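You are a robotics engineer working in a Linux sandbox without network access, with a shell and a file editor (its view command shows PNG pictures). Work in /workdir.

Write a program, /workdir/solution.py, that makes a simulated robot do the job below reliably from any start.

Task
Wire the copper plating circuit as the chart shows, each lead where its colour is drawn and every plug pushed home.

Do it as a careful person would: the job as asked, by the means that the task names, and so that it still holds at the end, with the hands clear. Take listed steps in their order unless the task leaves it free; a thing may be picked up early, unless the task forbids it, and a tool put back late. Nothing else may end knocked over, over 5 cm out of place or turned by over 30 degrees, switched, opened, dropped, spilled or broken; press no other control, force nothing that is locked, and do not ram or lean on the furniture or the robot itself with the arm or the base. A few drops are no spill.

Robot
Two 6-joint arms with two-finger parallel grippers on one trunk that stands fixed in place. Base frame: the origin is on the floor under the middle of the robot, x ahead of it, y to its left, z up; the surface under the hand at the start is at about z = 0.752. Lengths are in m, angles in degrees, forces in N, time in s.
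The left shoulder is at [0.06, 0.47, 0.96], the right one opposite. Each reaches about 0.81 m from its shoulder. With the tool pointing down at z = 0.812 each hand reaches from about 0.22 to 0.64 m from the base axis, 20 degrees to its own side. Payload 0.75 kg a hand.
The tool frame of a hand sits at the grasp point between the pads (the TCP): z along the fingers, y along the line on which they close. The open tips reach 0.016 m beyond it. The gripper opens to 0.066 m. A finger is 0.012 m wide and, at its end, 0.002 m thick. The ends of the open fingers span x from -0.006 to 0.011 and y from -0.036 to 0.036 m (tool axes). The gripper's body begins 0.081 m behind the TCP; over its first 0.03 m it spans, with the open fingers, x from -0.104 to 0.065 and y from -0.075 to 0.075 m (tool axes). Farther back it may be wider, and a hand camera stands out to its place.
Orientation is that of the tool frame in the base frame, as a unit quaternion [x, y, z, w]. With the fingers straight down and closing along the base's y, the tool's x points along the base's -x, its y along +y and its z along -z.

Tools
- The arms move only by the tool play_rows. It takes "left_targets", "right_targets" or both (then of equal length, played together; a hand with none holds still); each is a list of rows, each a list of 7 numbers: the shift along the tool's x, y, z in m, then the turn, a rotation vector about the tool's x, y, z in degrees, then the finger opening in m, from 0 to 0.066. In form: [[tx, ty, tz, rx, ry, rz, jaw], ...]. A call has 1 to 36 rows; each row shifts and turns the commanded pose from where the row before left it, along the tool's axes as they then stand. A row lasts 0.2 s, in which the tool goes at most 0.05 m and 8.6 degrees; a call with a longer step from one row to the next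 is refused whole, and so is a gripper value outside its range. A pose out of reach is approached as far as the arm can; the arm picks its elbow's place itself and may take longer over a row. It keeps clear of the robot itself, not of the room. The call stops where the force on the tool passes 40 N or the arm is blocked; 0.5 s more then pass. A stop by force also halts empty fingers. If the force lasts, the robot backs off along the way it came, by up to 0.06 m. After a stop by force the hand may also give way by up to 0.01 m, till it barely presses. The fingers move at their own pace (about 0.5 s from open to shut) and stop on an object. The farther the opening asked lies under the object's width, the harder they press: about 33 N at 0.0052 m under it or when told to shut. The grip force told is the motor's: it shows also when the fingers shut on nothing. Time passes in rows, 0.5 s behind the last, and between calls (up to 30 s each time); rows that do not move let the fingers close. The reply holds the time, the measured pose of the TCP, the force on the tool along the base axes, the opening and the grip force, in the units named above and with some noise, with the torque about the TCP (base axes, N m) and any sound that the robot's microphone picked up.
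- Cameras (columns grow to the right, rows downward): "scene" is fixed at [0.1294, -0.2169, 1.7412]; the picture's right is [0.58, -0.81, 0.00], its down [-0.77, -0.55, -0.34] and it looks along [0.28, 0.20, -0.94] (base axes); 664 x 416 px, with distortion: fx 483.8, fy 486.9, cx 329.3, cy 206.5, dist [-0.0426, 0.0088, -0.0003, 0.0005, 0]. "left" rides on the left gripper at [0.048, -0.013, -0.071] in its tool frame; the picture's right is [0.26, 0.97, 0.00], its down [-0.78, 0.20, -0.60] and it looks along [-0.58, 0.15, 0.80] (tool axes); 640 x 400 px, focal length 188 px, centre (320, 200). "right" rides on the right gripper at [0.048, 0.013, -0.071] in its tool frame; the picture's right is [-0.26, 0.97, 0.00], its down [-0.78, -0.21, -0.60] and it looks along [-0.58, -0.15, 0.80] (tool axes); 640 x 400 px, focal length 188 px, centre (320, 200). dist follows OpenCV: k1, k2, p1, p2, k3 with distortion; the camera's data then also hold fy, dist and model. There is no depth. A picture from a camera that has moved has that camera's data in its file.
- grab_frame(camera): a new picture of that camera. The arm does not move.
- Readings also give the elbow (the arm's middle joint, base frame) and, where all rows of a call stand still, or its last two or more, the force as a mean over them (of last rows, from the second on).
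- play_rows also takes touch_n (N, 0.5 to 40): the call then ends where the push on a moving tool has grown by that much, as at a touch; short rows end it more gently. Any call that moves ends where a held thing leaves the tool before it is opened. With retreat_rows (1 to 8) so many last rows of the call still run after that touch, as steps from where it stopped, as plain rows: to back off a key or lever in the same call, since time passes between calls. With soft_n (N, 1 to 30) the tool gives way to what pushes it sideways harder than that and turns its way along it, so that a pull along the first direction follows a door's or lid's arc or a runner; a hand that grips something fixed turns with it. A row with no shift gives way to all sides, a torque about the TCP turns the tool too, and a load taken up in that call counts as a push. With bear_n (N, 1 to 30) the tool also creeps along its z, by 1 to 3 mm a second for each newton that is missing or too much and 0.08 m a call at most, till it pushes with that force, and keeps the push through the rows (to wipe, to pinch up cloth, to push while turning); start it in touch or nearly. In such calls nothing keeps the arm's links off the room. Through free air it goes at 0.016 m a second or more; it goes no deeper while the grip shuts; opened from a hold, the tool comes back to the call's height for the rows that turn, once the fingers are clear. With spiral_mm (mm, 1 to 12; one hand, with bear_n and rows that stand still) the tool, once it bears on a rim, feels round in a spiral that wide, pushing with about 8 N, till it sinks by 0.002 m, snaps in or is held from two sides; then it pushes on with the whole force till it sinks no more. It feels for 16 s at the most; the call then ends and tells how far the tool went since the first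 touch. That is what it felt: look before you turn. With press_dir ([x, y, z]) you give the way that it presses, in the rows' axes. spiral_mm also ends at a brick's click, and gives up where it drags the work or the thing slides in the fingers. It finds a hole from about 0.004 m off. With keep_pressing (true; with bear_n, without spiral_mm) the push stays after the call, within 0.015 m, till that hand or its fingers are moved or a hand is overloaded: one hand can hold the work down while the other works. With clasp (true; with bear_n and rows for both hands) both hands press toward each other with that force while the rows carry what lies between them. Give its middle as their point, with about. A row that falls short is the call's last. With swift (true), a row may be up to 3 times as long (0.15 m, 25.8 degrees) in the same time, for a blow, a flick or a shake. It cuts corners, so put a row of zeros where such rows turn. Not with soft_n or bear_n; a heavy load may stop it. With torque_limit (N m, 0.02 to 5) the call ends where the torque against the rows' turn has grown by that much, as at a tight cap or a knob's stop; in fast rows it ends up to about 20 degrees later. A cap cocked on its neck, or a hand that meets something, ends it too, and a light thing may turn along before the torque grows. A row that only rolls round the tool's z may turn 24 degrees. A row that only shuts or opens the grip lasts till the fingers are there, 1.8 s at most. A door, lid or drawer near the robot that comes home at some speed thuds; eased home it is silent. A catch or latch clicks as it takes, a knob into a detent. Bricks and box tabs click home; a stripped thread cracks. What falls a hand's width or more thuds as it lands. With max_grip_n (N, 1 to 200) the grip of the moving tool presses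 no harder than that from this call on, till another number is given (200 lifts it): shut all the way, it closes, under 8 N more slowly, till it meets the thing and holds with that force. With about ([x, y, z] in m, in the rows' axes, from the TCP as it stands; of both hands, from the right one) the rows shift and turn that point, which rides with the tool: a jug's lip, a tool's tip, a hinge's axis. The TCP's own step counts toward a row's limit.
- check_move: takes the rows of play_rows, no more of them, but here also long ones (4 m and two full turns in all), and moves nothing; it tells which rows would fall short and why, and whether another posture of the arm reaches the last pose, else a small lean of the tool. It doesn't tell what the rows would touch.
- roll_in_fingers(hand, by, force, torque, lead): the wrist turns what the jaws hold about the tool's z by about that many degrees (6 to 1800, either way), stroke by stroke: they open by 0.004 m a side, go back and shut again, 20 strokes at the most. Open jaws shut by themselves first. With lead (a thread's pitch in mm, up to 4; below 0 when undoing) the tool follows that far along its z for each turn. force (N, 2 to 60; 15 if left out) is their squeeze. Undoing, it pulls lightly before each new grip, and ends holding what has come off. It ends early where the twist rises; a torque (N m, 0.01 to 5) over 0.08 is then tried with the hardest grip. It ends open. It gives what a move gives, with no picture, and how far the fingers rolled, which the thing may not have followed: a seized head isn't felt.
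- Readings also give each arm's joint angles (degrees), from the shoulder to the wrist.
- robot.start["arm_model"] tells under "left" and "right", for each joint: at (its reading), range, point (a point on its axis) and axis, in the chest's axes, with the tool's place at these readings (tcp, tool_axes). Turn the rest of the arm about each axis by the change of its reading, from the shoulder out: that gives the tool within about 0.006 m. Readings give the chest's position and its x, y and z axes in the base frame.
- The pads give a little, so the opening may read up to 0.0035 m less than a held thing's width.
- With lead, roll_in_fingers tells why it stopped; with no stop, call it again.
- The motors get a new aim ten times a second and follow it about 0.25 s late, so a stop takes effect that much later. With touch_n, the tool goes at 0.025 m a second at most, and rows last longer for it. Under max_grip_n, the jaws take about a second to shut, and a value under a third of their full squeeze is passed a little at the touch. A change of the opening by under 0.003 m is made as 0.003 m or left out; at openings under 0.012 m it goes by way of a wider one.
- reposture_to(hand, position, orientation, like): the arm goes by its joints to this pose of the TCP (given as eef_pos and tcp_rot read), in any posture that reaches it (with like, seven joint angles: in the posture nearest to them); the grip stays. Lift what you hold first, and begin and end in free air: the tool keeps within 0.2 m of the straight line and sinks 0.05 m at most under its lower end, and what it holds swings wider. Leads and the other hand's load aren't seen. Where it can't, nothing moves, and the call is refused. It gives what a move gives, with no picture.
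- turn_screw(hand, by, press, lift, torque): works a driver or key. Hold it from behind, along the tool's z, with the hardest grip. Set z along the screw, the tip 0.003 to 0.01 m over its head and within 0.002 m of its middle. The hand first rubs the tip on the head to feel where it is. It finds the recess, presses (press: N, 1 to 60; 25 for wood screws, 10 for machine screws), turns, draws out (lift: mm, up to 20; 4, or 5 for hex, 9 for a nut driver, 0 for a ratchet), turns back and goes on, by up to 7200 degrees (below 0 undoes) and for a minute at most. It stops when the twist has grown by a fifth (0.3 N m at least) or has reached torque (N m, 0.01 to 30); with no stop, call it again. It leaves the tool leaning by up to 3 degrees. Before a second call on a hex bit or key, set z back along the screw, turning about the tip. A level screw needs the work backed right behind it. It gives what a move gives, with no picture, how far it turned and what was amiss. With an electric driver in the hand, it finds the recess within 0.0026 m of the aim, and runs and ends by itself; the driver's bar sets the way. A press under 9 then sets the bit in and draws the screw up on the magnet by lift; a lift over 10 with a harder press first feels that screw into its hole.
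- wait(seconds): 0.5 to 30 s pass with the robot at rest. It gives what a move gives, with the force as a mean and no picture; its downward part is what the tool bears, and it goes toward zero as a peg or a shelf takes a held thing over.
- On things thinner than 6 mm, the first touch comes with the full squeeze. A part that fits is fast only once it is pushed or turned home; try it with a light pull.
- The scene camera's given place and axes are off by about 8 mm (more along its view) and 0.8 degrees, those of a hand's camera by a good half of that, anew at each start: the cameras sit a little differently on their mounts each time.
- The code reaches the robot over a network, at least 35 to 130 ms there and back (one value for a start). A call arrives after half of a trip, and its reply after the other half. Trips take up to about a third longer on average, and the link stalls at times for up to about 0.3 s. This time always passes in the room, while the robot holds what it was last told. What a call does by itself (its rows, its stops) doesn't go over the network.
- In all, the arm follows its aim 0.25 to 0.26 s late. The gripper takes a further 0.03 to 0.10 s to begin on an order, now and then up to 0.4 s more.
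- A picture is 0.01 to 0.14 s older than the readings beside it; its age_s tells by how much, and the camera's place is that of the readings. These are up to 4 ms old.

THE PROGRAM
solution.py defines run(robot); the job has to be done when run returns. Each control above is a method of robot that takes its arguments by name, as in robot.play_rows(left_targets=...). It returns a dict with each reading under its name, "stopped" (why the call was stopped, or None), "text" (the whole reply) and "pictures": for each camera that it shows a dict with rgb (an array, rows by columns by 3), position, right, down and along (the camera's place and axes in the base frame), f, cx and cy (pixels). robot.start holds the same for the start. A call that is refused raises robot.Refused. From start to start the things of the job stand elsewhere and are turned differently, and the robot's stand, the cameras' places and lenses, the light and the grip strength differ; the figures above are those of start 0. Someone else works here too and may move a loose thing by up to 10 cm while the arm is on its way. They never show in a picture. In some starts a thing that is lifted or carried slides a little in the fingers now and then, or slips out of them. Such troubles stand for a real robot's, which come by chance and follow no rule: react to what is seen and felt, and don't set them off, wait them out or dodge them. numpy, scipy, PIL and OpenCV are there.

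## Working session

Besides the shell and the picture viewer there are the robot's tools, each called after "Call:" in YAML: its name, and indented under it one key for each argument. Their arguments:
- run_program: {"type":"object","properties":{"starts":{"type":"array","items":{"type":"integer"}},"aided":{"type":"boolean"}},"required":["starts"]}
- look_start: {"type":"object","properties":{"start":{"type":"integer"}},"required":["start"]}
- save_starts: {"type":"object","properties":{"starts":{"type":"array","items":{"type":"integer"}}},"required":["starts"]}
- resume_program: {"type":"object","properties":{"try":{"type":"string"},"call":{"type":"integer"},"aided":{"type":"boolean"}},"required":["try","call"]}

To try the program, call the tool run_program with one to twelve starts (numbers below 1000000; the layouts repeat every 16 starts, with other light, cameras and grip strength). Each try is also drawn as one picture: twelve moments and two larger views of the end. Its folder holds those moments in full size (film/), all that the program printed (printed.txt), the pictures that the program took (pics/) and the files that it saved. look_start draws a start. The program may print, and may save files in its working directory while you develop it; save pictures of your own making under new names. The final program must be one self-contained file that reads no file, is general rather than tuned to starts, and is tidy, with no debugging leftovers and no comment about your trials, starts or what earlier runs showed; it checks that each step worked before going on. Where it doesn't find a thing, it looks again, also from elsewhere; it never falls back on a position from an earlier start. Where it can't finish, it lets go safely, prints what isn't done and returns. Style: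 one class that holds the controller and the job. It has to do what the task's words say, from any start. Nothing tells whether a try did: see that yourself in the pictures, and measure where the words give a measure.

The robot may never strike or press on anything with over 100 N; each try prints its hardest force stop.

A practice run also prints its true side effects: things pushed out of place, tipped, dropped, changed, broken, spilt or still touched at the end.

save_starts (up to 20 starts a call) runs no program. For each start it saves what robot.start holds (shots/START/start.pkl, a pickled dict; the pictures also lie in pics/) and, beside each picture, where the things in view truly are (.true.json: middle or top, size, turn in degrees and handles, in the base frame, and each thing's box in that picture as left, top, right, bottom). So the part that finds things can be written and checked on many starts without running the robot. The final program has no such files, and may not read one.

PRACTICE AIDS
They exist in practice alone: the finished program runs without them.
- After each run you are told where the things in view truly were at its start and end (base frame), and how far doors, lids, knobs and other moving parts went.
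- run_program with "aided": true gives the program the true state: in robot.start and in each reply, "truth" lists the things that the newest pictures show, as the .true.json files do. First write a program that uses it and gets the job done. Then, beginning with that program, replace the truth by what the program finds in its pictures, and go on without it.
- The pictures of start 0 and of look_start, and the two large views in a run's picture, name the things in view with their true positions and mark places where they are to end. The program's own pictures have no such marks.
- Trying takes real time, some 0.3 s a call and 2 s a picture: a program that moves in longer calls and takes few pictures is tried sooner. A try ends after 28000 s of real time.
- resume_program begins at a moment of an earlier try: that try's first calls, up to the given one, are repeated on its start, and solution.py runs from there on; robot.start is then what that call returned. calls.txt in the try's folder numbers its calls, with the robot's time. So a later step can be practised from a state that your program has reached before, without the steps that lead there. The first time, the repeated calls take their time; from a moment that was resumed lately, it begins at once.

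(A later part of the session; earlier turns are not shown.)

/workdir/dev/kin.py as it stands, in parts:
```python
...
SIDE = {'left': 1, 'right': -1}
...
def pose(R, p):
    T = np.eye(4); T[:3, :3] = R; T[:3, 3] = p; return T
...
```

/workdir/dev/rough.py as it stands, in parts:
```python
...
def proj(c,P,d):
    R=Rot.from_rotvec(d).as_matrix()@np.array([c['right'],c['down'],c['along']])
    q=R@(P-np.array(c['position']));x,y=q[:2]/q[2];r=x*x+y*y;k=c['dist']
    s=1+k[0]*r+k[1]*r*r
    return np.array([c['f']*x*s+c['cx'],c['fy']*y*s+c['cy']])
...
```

```bash
cd /workdir; cat > dev/vis.py <<'EOF'
import numpy as np, cv2
from scipy.spatial.transform import Rotation as Rot
from kin import *
def unit(v): return v / (np.linalg.norm(v, axis=-1, keepdims=True) + 1e-12)
def apply(T, P): return np.asarray(P) @ T[:3, :3].T + T[:3, 3]
def twist(v): return pose(Rot.from_rotvec(v[3:]).as_matrix(), v[:3])
def untwist(T): return np.r_[T[:3, 3], Rot.from_matrix(T[:3, :3]).as_rotvec()]
inv = np.linalg.inv
OPP = np.array([[.35, .35, .35], [1.0, -1.0, 0], [.5, .5, -1.0]], np.float32)

class Pic:
    def __init__(s, d):
        rgb = d['rgb']; s.f = d['f']; s.c = np.array([d['cx'], d['cy']]) - .5
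        if d.get('dist') is not None:
            K = np.array([[s.f, 0, s.c[0]], [0, d['fy'], s.c[1]], [0, 0, 1]]); K2 = K.copy(); K2[1, 1] = s.f
            rgb = cv2.undistort(rgb, K, np.array(d['dist'], float), None, K2)
        s.rgb = rgb; s.opp = cv2.GaussianBlur(rgb.astype(np.float32) @ OPP.T, (0, 0), .6)
        s.T = pose(Rot.from_matrix(np.array([d['right'], d['down'], d['along']]).T).as_matrix(), d['position'])
        s.free = np.ones(rgb.shape[:2], np.uint8); s.free[:3] = s.free[-3:] = 0; s.free[:, :3] = s.free[:, -3:] = 0
    def proj(s, T, P):
        q = (P - T[:3, 3]) @ T[:3, :3]
        return q[..., :2] / np.maximum(q[..., 2:], 2e-3) * s.f + s.c
    def rays(s, T, uv):
        return np.concatenate([(uv - s.c) / s.f, np.ones(uv.shape[:-1] + (1,))], -1) @ T[:3, :3].T
def sample(im, uv, mode=cv2.INTER_LINEAR):
    m = np.clip(uv, -50, 2000).astype(np.float32).reshape(-1, 2); n = len(m); k = 1024
    m = np.concatenate([m, np.zeros((-n % k or k, 2), np.float32)]).reshape(-1, k, 2)
    return cv2.remap(im, m, None, mode).reshape((-1,) + im.shape[2:])[:n].reshape(uv.shape[:-1] + im.shape[2:])

# board: x0 x1 y0 y1 z0 z1 (mm)
G = dict(board=[-150, 150, -165, 165, 0, 10], ps=[25.5, 132, 19, 147, 10, 79], am=[25.5, 132, -137.5, -23, 10, 54], ce=[-116.4, -42, 24, 140, 54, 71.5], lo=[-116, -41.5, -138, -23, 10, 43.3],
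         win=[78.7, 117.3, -125, -35.6], sock=[46, -94.5, 113, 54.7, -50.8, -109, 10.0])
COL = dict(table=(150, 153, 160), board=((170, 128, 88), (110, 78, 50)), ps=((55, 88, 108), (36, 60, 74)), am=((52, 52, 58), (28, 27, 29)), ce=((230, 233, 235), (160, 160, 160)), lo=((45, 112, 78), (26, 70, 46)),
           win=(232, 235, 235), red=(205, 55, 55), black=(42, 42, 46), blue=(60, 100, 210), yellow=(225, 200, 60), tank=(85, 100, 88))
def sockets(G):
    b, f, y1, y2, y3, y4, r = G['sock']
    return {'PS-': (b, y1, G['ps'][5], 'black'), 'PS+': (b, y2, G['ps'][5], 'red'), 'A+': (b, y3, G['am'][5], 'red'), 'A-': (b, y4, G['am'][5], 'black'),
            'CAT': (f, y1, G['ce'][5], 'black'), 'AN': (f, y2, G['ce'][5], 'red'), 'OUT': (f, y3, G['lo'][5], 'blue'), 'IN': (f, y4, G['lo'][5], 'yellow')}
BOX = ['board', 'ps', 'am', 'ce', 'lo']
def cast(o, d, G=G):
    d = np.where(np.abs(d) < 1e-9, 1e-9, d)
    depth = np.where(d[:, 2] < 0, -o[2] / d[:, 2], 9.); col = np.tile(np.array(COL['table'], float), (len(d), 1))
    c = G['ce']
    for b, cols in [(G[n], COL[n]) for n in BOX] + [([c[0] + 3, c[1] - 3, c[2] + 3, c[3] - 3, 10, c[4]], (COL['tank'],) * 2)]:
        b = np.reshape(b, (3, 2)).T / 1000
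        t = (b[:, None] - o) / d; near = t.min(0); t0 = near.max(1)
        hit = (t0 < t.max(0).min(1)) & (t0 > 0) & (t0 < depth)
        depth[hit] = t0[hit]; col[hit] = np.where(near[hit].argmax(1)[:, None] == 2, cols[0], cols[1])
    P = (o + d * depth[:, None]) * 1000; w = G['win']
    col[(P[:, 0] > w[0]) & (P[:, 0] < w[1]) & (P[:, 1] > w[2]) & (P[:, 1] < w[3]) & (P[:, 2] > G['am'][5] - .1)] = COL['win']
    for x, y, z, c in sockets(G).values(): col[np.linalg.norm(P - [x, y, z], axis=1) < G['sock'][6]] = COL[c]
    return depth, col
def board_edges(G):
    P, D, tag = [], [], []
    def seg(a, b, n, t):
        a, b = np.array(a, float), np.array(b, float)
        for u in np.linspace(.06, .94, n): P.append(a + (b - a) * u); D.append(unit(b - a)); tag.append(t)
    for n in BOX + ['win']:
        b = G[n] if n != 'win' else list(G[n]) + [0, G['am'][5]]
        c = [(b[0], b[2]), (b[1], b[2]), (b[1], b[3]), (b[0], b[3])]
        for i in range(4):
            k = 50 if n == 'board' else 22 if n != 'win' else (8, 16)[i % 2]
            seg((*c[i], b[5]), (*c[i - 3], b[5]), k, n)
            if n != 'win': seg((*c[i], b[4]), (*c[i - 3], b[4]), k // 2, n + '_foot')
            if n not in ('win', 'board'): seg((*c[i], b[4]), (*c[i], b[5]), 3 if n == 'ce' else 8, n + '_post')
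    for n, (x, y, z, c) in sockets(G).items():
        for a in np.arange(32) * np.pi / 16:
            P.append([x + G['sock'][6] * np.cos(a), y + G['sock'][6] * np.sin(a), z]); D.append([-np.sin(a), np.cos(a), 0]); tag.append(n)
    return np.array(P) / 1000, np.array(D), np.array(tag)
EP, ED, ETAG = board_edges(G)
def normals(pic, T, P, D):
    uv = pic.proj(T, P); t = unit(pic.proj(T, P + D * 1e-4) - uv)
    return uv, t[:, ::-1] * [1, -1]
def visible_edges(pic, T, G=G, E=None, gap=2.5):
    P, D, tag = E or (EP, ED, ETAG)
    uv, n = normals(pic, T, P, D); z = (P - T[:3, 3]) @ T[:3, 2]
    k = np.flatnonzero((z > .02) & (sample(pic.free, uv, cv2.INTER_NEAREST) > 0))
    k = k[np.sort(np.unique(np.round(uv[k] / gap), axis=0, return_index=True)[1])]
    o = T[:3, 3]
    k = k[cast(o, pic.rays(T, uv[k]), G)[0] > z[k] - .002]
    side = [cast(o, pic.rays(T, uv[k] + n[k] * s), G)[1] for s in (-1.5, -.3, .3, 1.5)]
    e = (side[2] - side[1]) @ OPP.T
    good = (np.linalg.norm(e, axis=1) > 22) & (side[0] == side[1]).all(1) & (side[2] == side[3]).all(1)
    return k[good], e[good]
def response(g, e):
    d = (g * unit(e)).sum(-1)
    return np.maximum(d, 0) ** 3 / ((g * g).sum(-1) + 1e-6)
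def find_edges(pic, uv, n, e, reach):
    s = np.arange(-reach - 1.5, reach + 1.51, .5)
    line = uv[:, None] + n[:, None] * s[:, None]
    t = n[:, None, ::-1] * [1, -1]
    prof = (sample(pic.opp, line + .7 * t) + sample(pic.opp, line - .7 * t)) / 2
    r = response(prof[:, 4:] - prof[:, :-4], e[:, None]); s = s[2:-2]
    r *= sample(pic.free, line[:, 2:-2], cv2.INTER_NEAREST)
    sat = r / (r + .15 * np.linalg.norm(e, axis=1)[:, None] + 3)
    peak = (r[:, 1:-1] >= r[:, :-2]) & (r[:, 1:-1] > r[:, 2:]) & (r[:, :-2] > 0) & (r[:, 2:] > 0)
    sc = peak * sat[:, 1:-1] * np.exp(-.5 * (s[1:-1] / reach) ** 2)
    j = sc.argmax(1) + 1; i = np.arange(len(j))
    a, b, c = r[i, j - 1], r[i, j], r[i, j + 1]
    return s[j] + .25 * np.clip((c - a) / np.maximum(2 * b - a - c, 1e-6), -1, 1), np.where(peak[i, j - 1] & (sat[i, j] > .3), sat[i, j], 0)
def align(pic, outline, e, v, reaches, noise=1.0, anchor=None):
    """outline(v) -> pixels, normals; v whitened by prior"""
    for reach in reaches:
        uv, n = outline(v)
        off, w0 = find_edges(pic, uv, n, e, reach)
        J = np.stack([((outline(v + d)[0] - uv) * n).sum(1) * 1e3 for d in np.eye(len(v)) * 1e-3], 1)
        dv = np.zeros(len(v)); c = max(reach / 3, .5)
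        for _ in range(4):
            r = off - J @ dv; w = w0 / (1 + (r / c) ** 2) ** 2 / (noise * 2 * c) ** 2
            H = J.T @ (J * w[:, None]) + np.eye(len(v))
            dv = np.linalg.solve(H, J.T @ (w * off) - (v if anchor is None else v - anchor))
        v = v + dv
    r = off - J @ dv
    return v, w0 * np.exp(-.5 * (r / .7) ** 2), H, r
def search(pic, pixels, n, e, dim, rng, keep=4, count=500, blurs=(5, 3.5, 2)):
    """pixels(V) -> (M,N,2). annealed random search in whitened space"""
    V = np.r_[np.zeros((1, dim)), rng.normal(size=(3 * count, dim))]
    for i, b in enumerate(blurs):
        im = cv2.GaussianBlur(pic.opp, (0, 0), b * .7)
        uv = pixels(V); ok = sample(pic.free, uv, cv2.INTER_NEAREST)
        r = response(sample(im, uv + n * b) - sample(im, uv - n * b), e)
        sc = np.where(ok, r / (r + .3 * np.linalg.norm(e, axis=1) + 3), .2).mean(1) - .002 * (V * V).sum(1)
        V = V[np.argsort(-sc)]
        if i < len(blurs) - 1:
            top = V[:25]; V = np.r_[top, np.repeat(top, count // 25, 0) + rng.normal(size=(count // 25 * 25, dim)) * .35 * .6 ** i]
    out = [V[0]]
    for v in V[1:60]:
        if len(out) < keep and min(np.linalg.norm(v - u) for u in out) > .7: out.append(v)
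    return out
def proj_many(pic, T, X, P):
    """camera T perturbed by twists X (M,6) in its own frame"""
    q = (P - T[:3, 3]) @ T[:3, :3]
    q = (q[None] - X[:, None, :3]) @ Rot.from_rotvec(X[:, 3:]).as_matrix()
    return q[..., :2] / np.maximum(q[..., 2:], 2e-3) * pic.f + pic.c
def locate(pic, T, S, wide=True):
    """T prior camera pose in board frame, S = cholesky of the twist covariance"""
    k, e = visible_edges(pic, T)
    if len(k) < 30: return None
    starts = [np.zeros(6)]
    if wide:
        j = slice(None, None, len(k) // 220 + 1)
        starts += search(pic, lambda V: proj_many(pic, T, V @ S.T, EP[k][j]), normals(pic, T, EP[k][j], ED[k][j])[1], e[j], 6, np.random.default_rng(0))
    best = None
    for v in starts:
        for reaches in ((7, 5, 4), (3, 2, 2)):
            k, e = visible_edges(pic, T @ twist(S @ v))
            if len(k) < 30: break
            v, w, H, r = align(pic, lambda v: normals(pic, T @ twist(S @ v), EP[k], ED[k]), e, v, reaches, 1.5)
        else:
            sc = w.sum() - .2 * len(w) - v @ v
            if best is None or sc > best['sc']: best = dict(T=T @ twist(S @ v), sc=sc, q=w.mean(), n=len(w), cov=S @ inv(H) @ S.T, k=k, e=e, w=w, r=r, v=v)
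    return best
# fingers (x, y from the pad, z), mm
FING = dict(A=(7, .5, 16), B=(-3, .5, 17.5), C=(-28, 7.9, -52.5), F=(19.3, 5.6, -40), M=(19.8, 21.8, -38), N=(24.3, 27.6, -43.7), O=(22.2, 26.8, -57.7), Q=(25.4, 6.3, -46.8), G=(21.8, 7.7, -58), J=(18, 7.9, -71.5), K=(18.2, 27, -71.3), P=(-18.7, 7.8, -60), R=(-18.7, 7.8, -90), H=(18.6, 7.7, -59.5), I=(18.5, 26.8, -59.3))
def finger_pts(names, w, side, F=FING):
    return (np.array([F[n] for n in names]) / 1000 + [0, w / 2, 0]) * [1, side, 1]
def mask_fingers(pic, M, w, margin=5):
    m = np.zeros_like(pic.free)
    for side in (-1, 1):
        for hull in ('ABCPHFM', 'FMNOQGHI', 'HIJKPR'):
            cv2.fillConvexPoly(m, cv2.convexHull(np.clip(pic.proj(M, finger_pts(hull, w, side)), -3000, 3000).astype(np.int32)), 1)
    m[365:] = 1
    pic.free[cv2.dilate(m, np.ones((2 * margin + 1,) * 2, np.uint8)) > 0] = 0
def mount(h):
    s = SIDE[h]
    return pose(Rot.from_matrix(np.array([[.2563 * s, .9666, 0], [-.7760, .2058 * s, -.5962], [-.5763, .1528 * s, .8028]]).T).as_matrix(), [.048, -.0126 * s, -.0712])
def draw(pic, b, k=2):
    im = pic.rgb.copy(); im[pic.free == 0] = im[pic.free == 0] // 2 + np.uint8([60, 0, 60])
    im = cv2.resize(im, None, fx=k, fy=k, interpolation=cv2.INTER_CUBIC)
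    if b:
        for p, w in zip(pic.proj(b['T'], EP[b['k']]), b['w']): cv2.circle(im, tuple(np.round((p + .5) * k - .5).astype(int)), 1, (0, 255, 0) if w > .3 else (255, 0, 0), -1)
        cv2.putText(im, 'q %.2f n %d' % (b['q'], b['n']), (5, 25), 0, .8, (255, 255, 0), 2)
    return im
EOF
cat > dev/t1.py <<'EOF'
import sys,pickle,time; sys.path.insert(0,'dev')
from vis import *
L=pickle.load(open('runs/004_start5/log.pkl','rb'))
B=pose(np.eye(3),[.42,0.0,.74])
ims=[];out=[]
for i,l in enumerate(L):
    if l['tag']=='grip':continue
    pic=Pic(l['pic']);h=l['cam']
    if h!='scene': mask_fingers(pic,mount(h),l['last'][h+'_gripper_width'],10)
    t=time.time()
    b=locate(pic,inv(B)@pic.T,np.diag([.015]*3+[.04]*3 if h!='scene' else [.03]*3+[.02]*3))
    if h=='scene': B=pic.T@inv(b['T']);print(untwist(B));B=pose(np.eye(3),[*B[:2,3],.74])
    if b is None: print(i,h,None);continue
    E=B@b['T']@inv(pic.T)
    print(i,h,'%.2f s q %.2f n %d'%(time.time()-t,b['q'],b['n']),np.round(((B@b['T'])[:3,3]-pic.T[:3,3])*1000,1),np.round(np.degrees(untwist(E)[3:]),1),np.round(np.sqrt(np.diag(b['cov']))[:3]*1000,1))
    ims.append(draw(pic,b,1)[:400,:640]);out.append((i,b['T'],b['q']))
pickle.dump(out,open('dev/t1.pkl','wb'))
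cv2.imwrite('view/a.png',np.vstack([np.hstack([ims[j] for j in r]) for r in [(0,1,4),(6,8,9),(14,15,22),(26,27,29),(31,34,36)]])[:,:,::-1])
EOF
python3 dev/t1.py
```

```text
[ 0.42215209 -0.00170789  0.72577079  0.01314923  0.00730256  0.0134583 ]
0 scene 0.20 s q 0.48 n 573 [-7.1 17.5 11.6] [-0.8 -0.4 -0.8] [ 8.5 10.6  2.8]
1 left 0.15 s q 0.48 n 470 [-6.4 -5.9 -5.5] [-0.3 -2.3  0.3] [1.7 2.5 2.5]
2 left 0.17 s q 0.47 n 589 [-6.  -3.8 -8.7] [-1.4 -1.9 -0.2] [2.3 2.  1.2]
3 left 0.16 s q 0.42 n 563 [ -7.1  -0.3 -10.7] [-1.7 -2.1 -0.1] [1.5 1.5 0.8]
4 left 0.12 s q 0.45 n 336 [-2.5 -5.6 -8. ] [-0.8 -1.7 -0.1] [1.5 1.7 1.5]
5 left 0.14 s q 0.45 n 377 [-2.8 -5.9 -7. ] [-1.3 -1.  -0.6] [1.2 1.2 0.7]
6 left 0.11 s q 0.42 n 233 [-2.1 -6.4 -8.8] [-1.7 -0.2 -2.4] [0.9 0.6 0.6]
7 left 0.10 s q 0.41 n 252 [-6.  -8.7 -7. ] [-1.5 -0.4 -1.1] [1.1 0.7 0.6]
8 left 0.12 s q 0.44 n 313 [-5.7 -7.9 -8.4] [-1.5 -0.6 -1.8] [0.8 0.7 0.5]
9 left 0.14 s q 0.42 n 436 [-7.6 -9.5 -7.9] [-1.6 -0.7 -1.7] [0.5 0.6 0.4]
10 left 0.15 s q 0.41 n 447 [-9.  -8.2 -6.7] [-1.8 -0.5 -1.6] [0.8 0.6 0.5]
11 left 0.16 s q 0.38 n 508 [ -6.8  -6.2 -11.7] [-1.5 -0.1 -2.3] [0.7 0.6 0.5]
12 left 0.15 s q 0.44 n 431 [ -5.3  -1.2 -10. ] [-2.1 -1.8 -0. ] [0.8 1.2 0.6]
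13 left 0.10 s q 0.46 n 167 [-7.5 -5.8 -8.1] [ 1.5 -1.9  0.1] [1.8 2.  5. ]
14 left 0.05 s q 0.37 n 57 [-1.1 -2.5 -6. ] [-0.1 -0.8 -0.7] [6.6 7.7 3.3]
15 left None
16 left None
17 left 0.05 s q 0.49 n 59 [ 1.6  1.4 -0.8] [ 0.1 -1.1 -1. ] [ 9.6  9.9 12.2]
18 left 0.05 s q 0.46 n 55 [-4.  -4.  -5.1] [-0.3 -0.6 -1.3] [7.  6.3 4.2]
19 left None
20 left 0.14 s q 0.38 n 381 [-6.3 -3.6 -2.6] [ 0.9 -2.1  0.4] [1.4 2.9 2.9]
21 right 0.15 s q 0.57 n 414 [-5.4 -9.3 10.5] [ 0.3  4.6 -1.4] [2.  3.  2.6]
22 right 0.17 s q 0.54 n 518 [ -2.9 -12.7   8.5] [-0.8  4.4 -1.9] [2.4 2.7 1.2]
23 right 0.17 s q 0.49 n 558 [ -3.1 -12.3  11.1] [-0.1  4.1 -1.5] [1.7 1.8 0.9]
24 right 0.13 s q 0.34 n 369 [-6.8 -7.3 10. ] [-0.1  2.8 -1.9] [1.8 2.6 1.3]
25 right 0.14 s q 0.43 n 376 [  3.2 -14.    6.1] [-0.4  4.5 -2.8] [1.6 1.5 0.9]
26 right 0.10 s q 0.44 n 146 [  8.9 -20.4  -1. ] [ 1.1  2.2 -3.8] [2.8 2.3 2.2]
27 right 0.11 s q 0.41 n 278 [  7.5 -15.7   2.1] [-0.8  3.5 -4.5] [0.8 0.8 0.6]
28 right 0.11 s q 0.43 n 245 [  7.7 -16.    1.8] [-0.6  2.5 -4.7] [0.9 0.7 0.6]
29 right 0.16 s q 0.38 n 407 [  5.9 -12.1   0.1] [-1.   1.8 -5.7] [0.8 0.7 0.6]
30 right 0.15 s q 0.42 n 435 [  6.2 -16.1   2.2] [-0.8  2.4 -4.9] [0.6 0.7 0.7]
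31 right 0.14 s q 0.41 n 372 [  9.1 -15.9   6.5] [-0.7  1.1 -5.7] [1.5 1.1 1. ]
32 right 0.15 s q 0.42 n 452 [-6.5 -6.4 11. ] [-0.8  3.  -2.3] [1.2 1.6 1. ]
33 right 0.10 s q 0.52 n 224 [ 7.5 -6.6 20.3] [ 2.2  3.8 -0.7] [2.5 3.  5. ]
34 right 0.08 s q 0.37 n 149 [ 2.8 -2.6 18.8] [ 1.8  1.8 -2.1] [2.3 5.6 3. ]
35 right 0.06 s q 0.26 n 112 [ 7.1  1.  16.2] [ 1.7  0.3 -1.3] [2.7 3.5 4.3]
36 right 0.05 s q 0.08 n 49 [-0.9  1.1 -0.5] [ 0.1 -0.2  0.4] [11.4  9.8  8.4]
37 right 0.06 s q 0.15 n 72 [2.  1.3 2.9] [ 0.3 -0.  -0.6] [9.  8.9 7.6]
38 right 0.06 s q 0.27 n 99 [-0.7  1.5  7.1] [ 0.8  0.5 -0.7] [3.8 3.9 5.4]
39 right None
40 right 0.14 s q 0.51 n 404 [-8.5 -5.7 14.7] [ 1.6  3.6 -1.4] [1.5 3.3 3.3]
41 right 0.14 s q 0.49 n 441 [ 0.8 -9.2 15.2] [ 0.3  5.  -1.4] [1.5 1.8 1.8]
50 right 0.13 s q 0.48 n 326 [ -0.5 -12.2   9.6] [-0.4  3.2 -1.2] [5.2 4.2 2.6]
52 right 0.13 s q 0.47 n 300 [ -1.3 -15.2  10.2] [ 0.1  3.1 -0.8] [4.5 3.9 1.3]
54 right 0.14 s q 0.49 n 335 [ -0.2 -14.9  10.7] [ 0.   3.2 -0.8] [4.2 3.5 1.1]
56 right 0.15 s q 0.51 n 394 [  1.  -15.1  10.8] [ 0.1  3.5 -1. ] [3.7 3.1 1.1]
58 right 0.16 s q 0.53 n 455 [  4.5 -15.3  11.5] [ 0.1  4.1 -0.9] [2.9 2.7 1. ]
```

View /workdir/view/a.png

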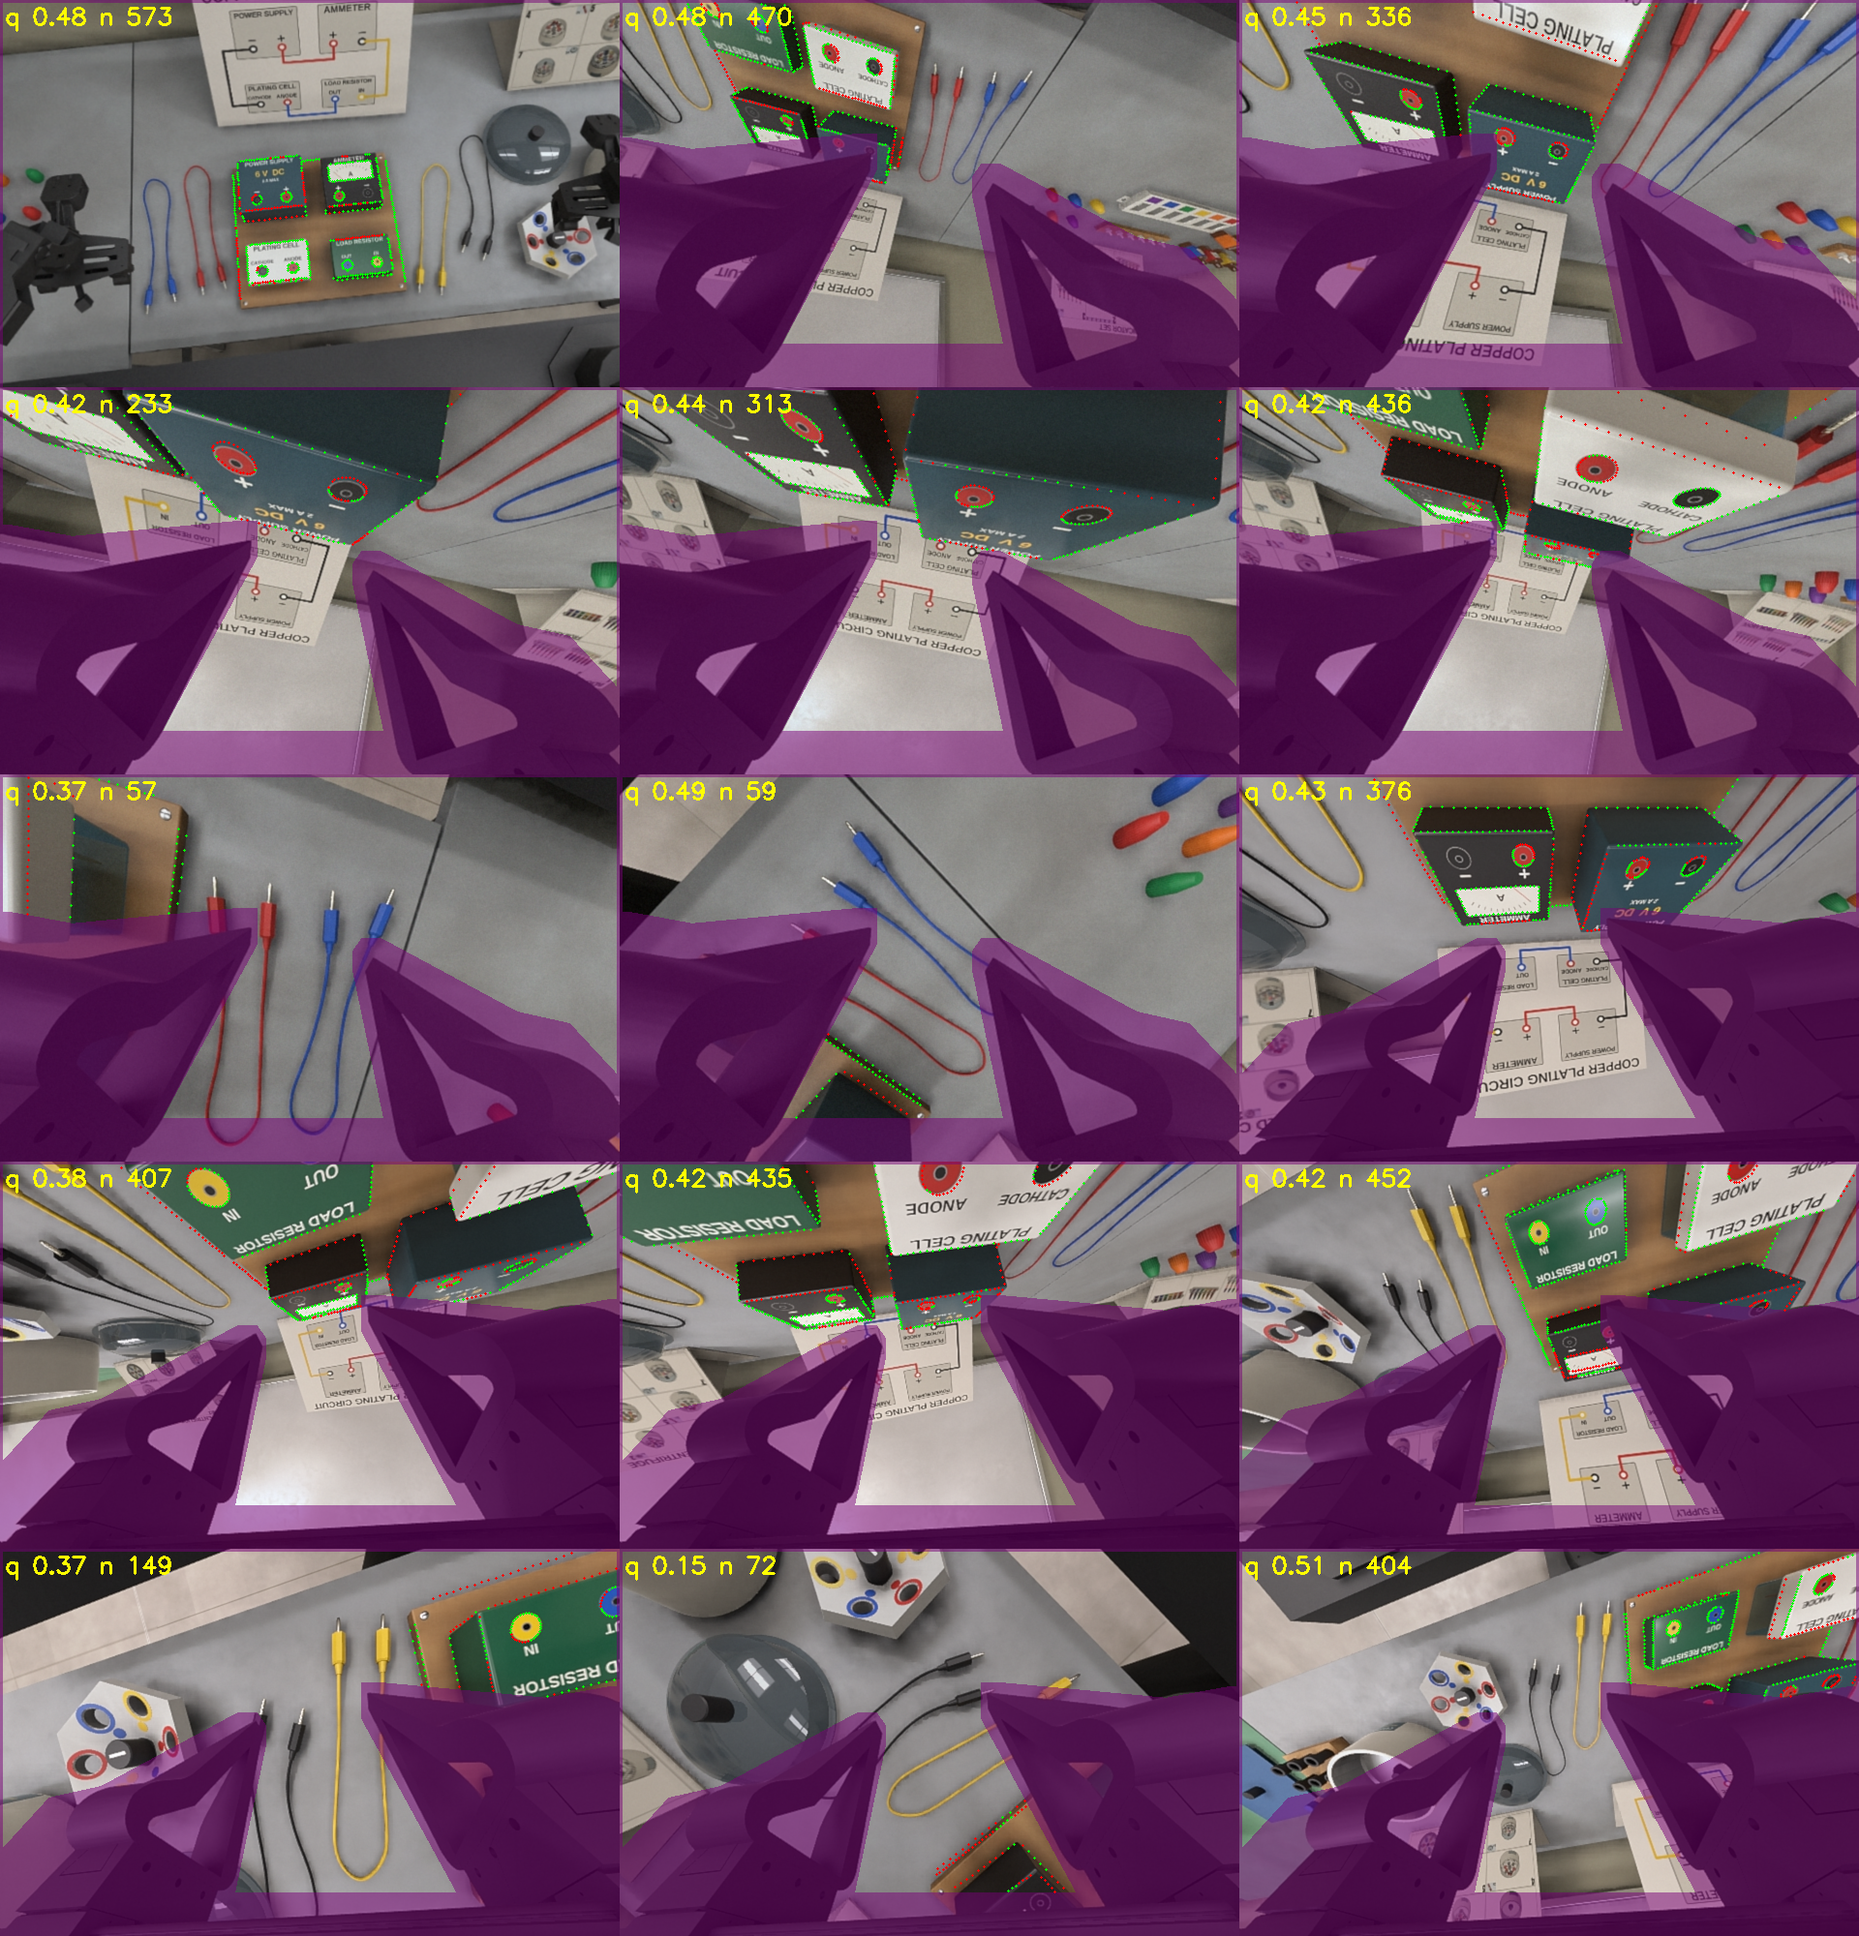

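```bash
cd /workdir; cat > dev/ba.py <<'EOF'
import sys,pickle,time; sys.path.insert(0,'dev')
import vis
from vis import *
L=pickle.load(open('runs/004_start5/log.pkl','rb'))
views=[]
for i,T,q in pickle.load(open('dev/t1.pkl','rb')):
    l=L[i];pic=Pic(l['pic']);h=l['cam']
    if h!='scene': mask_fingers(pic,mount(h),l['last'][h+'_gripper_width'],10)
    if len(visible_edges(pic,T)[0])>140: views.append([pic,T])
keys=[(n,j) for n in G for j in range(len(G[n]))]
g=np.array([G[n][j] for n,j in keys],float); g0=g.copy()
def mk(g):
    D={n:[0]*len(G[n]) for n in G}
    for (n,j),x in zip(keys,g): D[n][j]=x
    D['board'][4]=0
    for n in ('ps','am','lo'): D[n][4]=D['board'][5]
    return D
for it,reach in enumerate([8,8,6,6,4,4,3,3,2,2,2]):
    D=mk(g);E=board_edges(D)
    dP=np.array([board_edges(mk(g+d))[0]-E[0] for d in np.eye(len(g))])
    Hg=np.eye(len(g))/10**2; bg=(g0-g)/10**2; blocks=[];qs=[]
    for nm,j,val in [('sock',2,113),('sock',5,-109),('sock',0,46),('am',5,54)]:
        a=keys.index((nm,j));Hg[a,a]+=1e4;bg[a]+=1e4*(val-g[a])
    for pic,T in views:
        k,e=visible_edges(pic,T,D,E);uv,n=normals(pic,T,E[0][k],E[1][k])
        off,w0=find_edges(pic,uv,n,e,reach);w=w0/(1+(off/max(reach/2.5,.7))**2)**2
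        Jp=np.stack([((pic.proj(T@twist(d*1e-5),E[0][k])-uv)*n).sum(1)/1e-5 for d in np.eye(6)],1)
        Jg=((pic.proj(T,E[0][k]+dP[:,k]*.01)-uv)*n).sum(2).T/.01
        A=inv(Jp.T@(Jp*w[:,None])+np.eye(6)*1e3);Bm=Jg.T@(Jp*w[:,None]);bp=Jp.T@(w*off)
        Hg+=Jg.T@(Jg*w[:,None])-Bm@A@Bm.T;bg+=Jg.T@(w*off)-Bm@A@bp;blocks.append((A,Bm,bp));qs.append((w0*np.exp(-.5*(off/.7)**2)).mean())
    dg=np.linalg.solve(Hg,bg);g+=dg
    for v,(A,Bm,bp) in zip(views,blocks): v[1]=v[1]@twist(A@(bp-Bm.T@dg))
    print(it,np.round(np.mean(qs),3),np.round(np.min(qs),2),np.abs(dg).max().round(2))
for n,v in mk(g).items():print(n,np.round(v,1).tolist())
EOF
python3 dev/ba.py
```

```text
0 0.442 0.34 3.13
1 0.552 0.45 0.53
2 0.566 0.47 0.59
3 0.571 0.47 0.49
4 0.574 0.47 0.45
5 0.576 0.47 0.15
6 0.577 0.47 0.1
7 0.579 0.47 0.06
8 0.58 0.47 0.12
9 0.58 0.47 0.1
10 0.58 0.47 0.1
board [-151.2, 148.4, -162.5, 168.2, 0.0, 9.6]
ps [23.5, 133.5, 18.7, 147.5, 9.6, 80.0]
am [23.9, 133.2, -137.1, -22.5, 9.6, 54.0]
ce [-116.3, -40.6, 24.8, 141.1, 51.5, 72.9]
lo [-115.8, -41.1, -137.7, -22.3, 9.6, 45.0]
win [78.0, 117.0, -124.9, -35.3]
sock [46.0, -94.2, 113.0, 54.5, -50.9, -109.0, 9.6]
```

```bash
cd /workdir; cat >> dev/ba.py <<'EOF'
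D=mk(g);tiles=[]
for n,(x,y,z,c) in sockets(D).items():
    best=[]
    for pic,T in views:
        p=np.array([x,y,z])/1000;uv=pic.proj(T,p[None]+[[0,0,0],[.014,0,0],[-.014,0,0],[0,.014,0],[0,-.014,0]])
        if (p-T[:3,3])@T[:3,2]>0 and sample(pic.free,uv,cv2.INTER_NEAREST).all(): best.append((abs(np.linalg.det([uv[1]-uv[2],uv[3]-uv[4]])),pic,T))
    best.sort(key=lambda b:-b[0]);col=[]
    for _,pic,T in best[:3]:
        a=np.linspace(-.02,.02,240);X,Y=np.meshgrid(-a,-a,indexing='ij')
        col.append(sample(pic.rgb,pic.proj(T,np.stack([X+x/1000,Y+y/1000,X*0+z/1000],-1)),cv2.INTER_CUBIC))
        col[-1][120,::6]=255;col[-1][::6,120]=255
    tiles.append(np.vstack(col))
cv2.imwrite('view/a.png',np.hstack(tiles)[:,:,::-1])
EOF
python3 dev/ba.py >/dev/null
```

```text
(no output)
```

View /workdir/view/a.png

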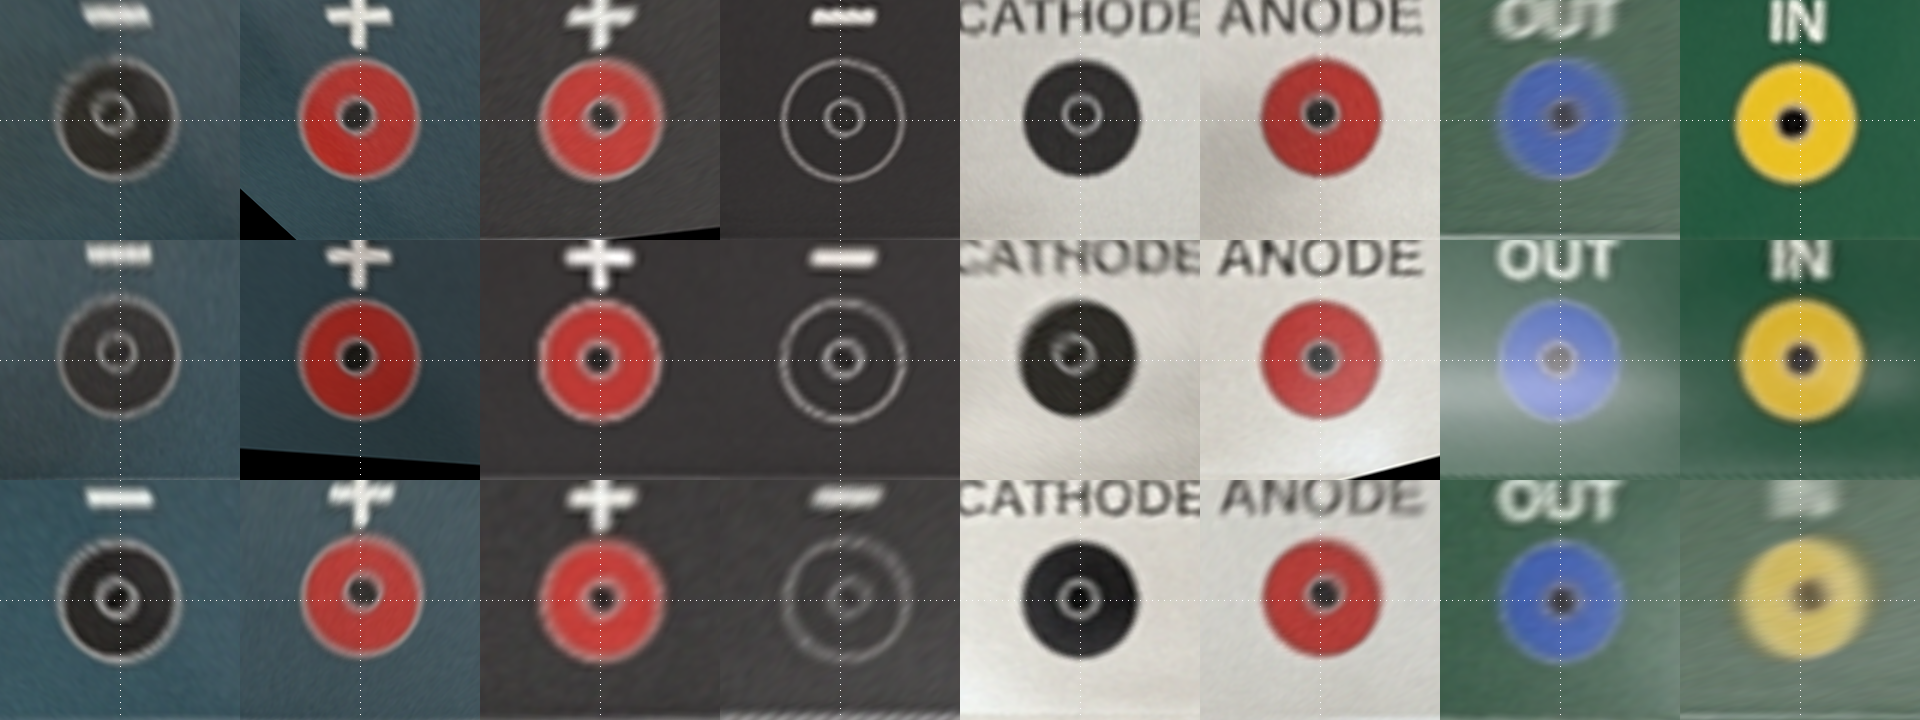

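```bash
cd /workdir; cat > dev/fba.py <<'EOF'
import sys,pickle,time; sys.path.insert(0,'dev')
from vis import *
def fedges(F,w):
    P,D=[],[]
    for side in (-1,1):
        for (a,b),lo,hi,n in [('MA',.3,.93,14),('AB',.3,.7,4),('BC',.06,.93,30)]:
            p=finger_pts(a+b,w,side,F)
            for u in np.linspace(lo,hi,n): P.append(p[0]+(p[1]-p[0])*u);D.append(unit(p[1]-p[0])*side)
    return np.array(P),np.array(D)
views=[]
S=np.diag([.005]*3+[.006]*3)
def fit(pic,h,w,F):
    P,D=fedges(F,w);M=mount(h);e=np.tile([100.,0,0],(len(P),1))
    best=None
    for v in search(pic,lambda V:proj_many(pic,M,V@S.T,P),normals(pic,M,P,D)[1],e,6,np.random.default_rng(0)):
        v,wt,H,r=align(pic,lambda v:normals(pic,M@twist(S@v),P,D),e,v,(6,4,3,2,2),1.)
        if best is None or wt.sum()>best[1].sum(): best=(v,wt)
    return best
for s in range(16):
    d=pickle.load(open(f'shots/{s}/start.pkl','rb'))
    for h in SIDE:
        pic=Pic(d['pictures'][h]);v,wt=fit(pic,h,d[h+'_gripper_width'],FING)
        views.append([h,v,[(pic,d[h+'_gripper_width'])],s])
L=pickle.load(open('runs/004_start5/log.pkl','rb'))
views[11][2]+=[(Pic(l['pic']),l['last']['right_gripper_width']) for l in L if l['tag']=='jaw' and l['last']['right_gripper_width']>.015]
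names='ABCM';g=np.array([FING[n] for n in names],float).ravel();g0=g.copy()
def mk(g): return {**FING,**dict(zip(names,g.reshape(-1,3)))}
for reach in [4,4,3,3,2,2,2,2]:
    Hg=np.eye(12)/8**2;bg=(g0-g)/8**2;blocks=[];qs=[]
    for h,v,pics,s in views:
        Jp,Jg,off,w=[],[],[],[]
        for pic,wd in pics:
            P,D=fedges(mk(g),wd);e=np.tile([100.,0,0],(len(P),1));M=mount(h)@twist(S@v);uv,n=normals(pic,M,P,D)
            o,w0=find_edges(pic,uv,n,e,reach);off.append(o);w.append(w0/(1+(o/max(reach/2.5,.7))**2)**2);qs.append((w0*np.exp(-.5*(o/.7)**2)).mean())
            Jp.append(np.stack([((pic.proj(mount(h)@twist(S@(v+d*1e-3)),P)-uv)*n).sum(1)*1e3 for d in np.eye(6)],1))
            Jg.append(np.stack([((pic.proj(M,fedges(mk(g+d*.01),wd)[0])-uv)*n).sum(1)*100 for d in np.eye(12)],1))
        Jp,Jg,off,w=map(np.concatenate,(Jp,Jg,off,w))
        A=inv(Jp.T@(Jp*w[:,None])+np.eye(6));Bm=Jg.T@(Jp*w[:,None]);bp=Jp.T@(w*off)-v
        Hg+=Jg.T@(Jg*w[:,None])-Bm@A@Bm.T;bg+=Jg.T@(w*off)-Bm@A@bp;blocks.append((A,Bm,bp))
    dg=np.linalg.solve(Hg,bg);g+=dg
    for v,(A,Bm,bp) in zip(views,blocks): v[1]=v[1]+A@(bp-Bm.T@dg)
    print(np.round([np.mean(qs),np.min(qs),np.abs(dg).max()],2))
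print(np.round(g.reshape(-1,3),1).tolist())
V=np.array([S@v[1] for v in views])*[1e3,1e3,1e3,57.3,57.3,57.3]
print(np.round(V.mean(0),2),np.round(V.std(0),2),np.round(np.abs(V).max(0),1),np.round(V[11],1))
ims=[]
for h,v,pics,s in views[:12]:
    pic,wd=pics[0];im=cv2.resize(pic.rgb,None,fx=2,fy=2)
    for p in pic.proj(mount(h)@twist(S@v),fedges(mk(g),wd)[0]): cv2.circle(im,tuple(np.round(p*2+.5).astype(int)),1,(0,255,0),-1)
    ims.append(im[220:720,330:960])
cv2.imwrite('view/a.png',np.vstack([np.hstack(ims[i*3:i*3+3]) for i in range(2)])[:,:,::-1])
EOF
python3 dev/fba.py
```

```text
[0.08 0.02 6.52]
[0.08 0.02 2.75]
[0.09 0.02 1.25]
[0.09 0.02 1.02]
[0.09 0.02 1.22]
[0.09 0.03 0.9 ]
[0.09 0.02 1.2 ]
[0.09 0.02 1.86]
[[15.3, -3.5, 6.5], [7.8, -3.9, 5.5], [-14.6, 2.5, -57.8], [27.4, 12.0, -39.1]]
[-0.44 -0.78 -0.15  0.01 -0.01  0.  ] [7.82 6.68 3.43 0.04 0.06 0.08] [15.4 14.6  8.3  0.1  0.1  0.3] [ 9.5  0.4  0.4 -0.   0.   0.1]
```

View /workdir/view/a.png

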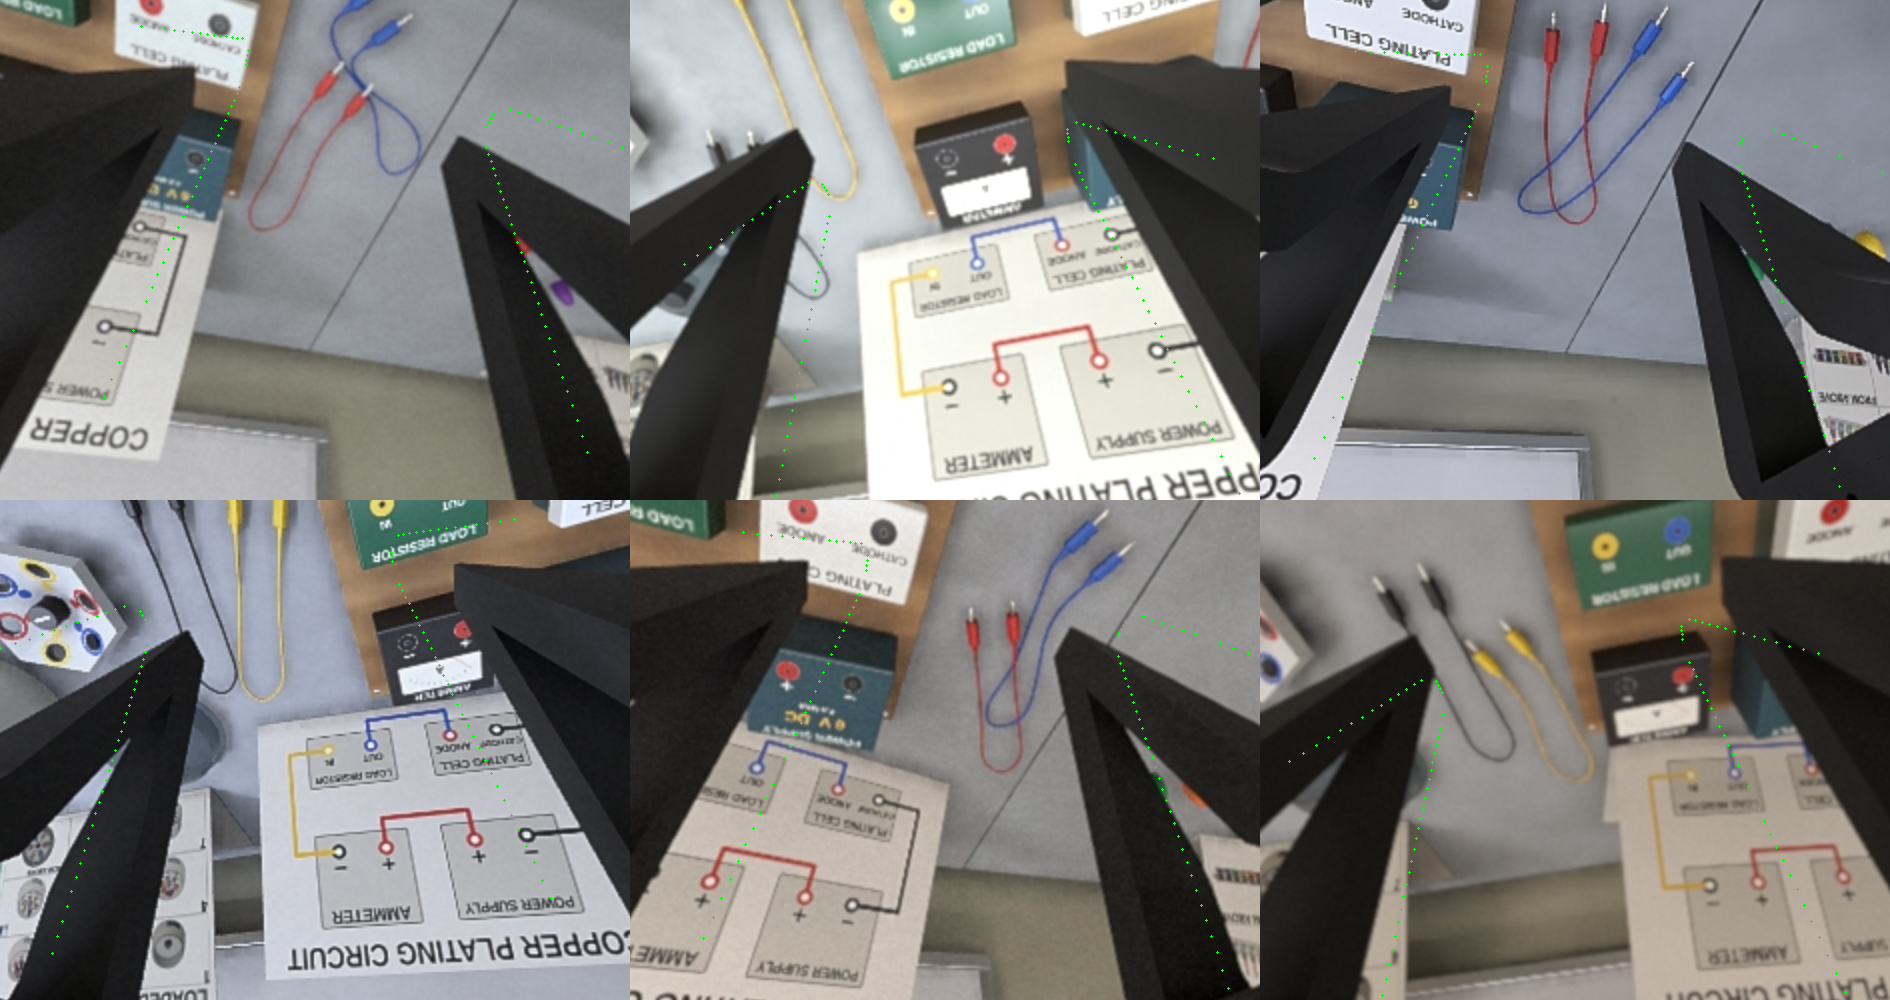

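```bash
cd /workdir; sed -i 's/unit(p\[1\]-p\[0\])\*side/unit(p[0]-p[1])*side/; s/^def fit(pic,h,w,F):/class Pic(Pic):\n    def __init__(s,d):\n        super().__init__(d); s.opp[...,1:]=0\ndef fit(pic,h,w,F):/' dev/fba.py; python3 dev/fba.py
```

```text
[0.58 0.31 3.06]
[0.7  0.52 0.35]
[0.71 0.53 0.04]
[0.72 0.53 0.03]
[0.72 0.53 0.12]
[0.72 0.52 0.02]
[0.72 0.52 0.01]
[0.72 0.52 0.01]
[[8.5, 0.7, 16.3], [-1.2, 0.2, 14.7], [-25.6, 6.8, -53.5], [18.8, 25.2, -36.6]]
[-0.91  0.08  0.09  0.01 -0.01  0.03] [2.48 3.21 6.34 0.13 0.19 0.26] [ 7.1  7.  14.9  0.3  0.5  0.7] [ -0.6   2.3 -11.5   0.3  -0.5  -0.1]
```

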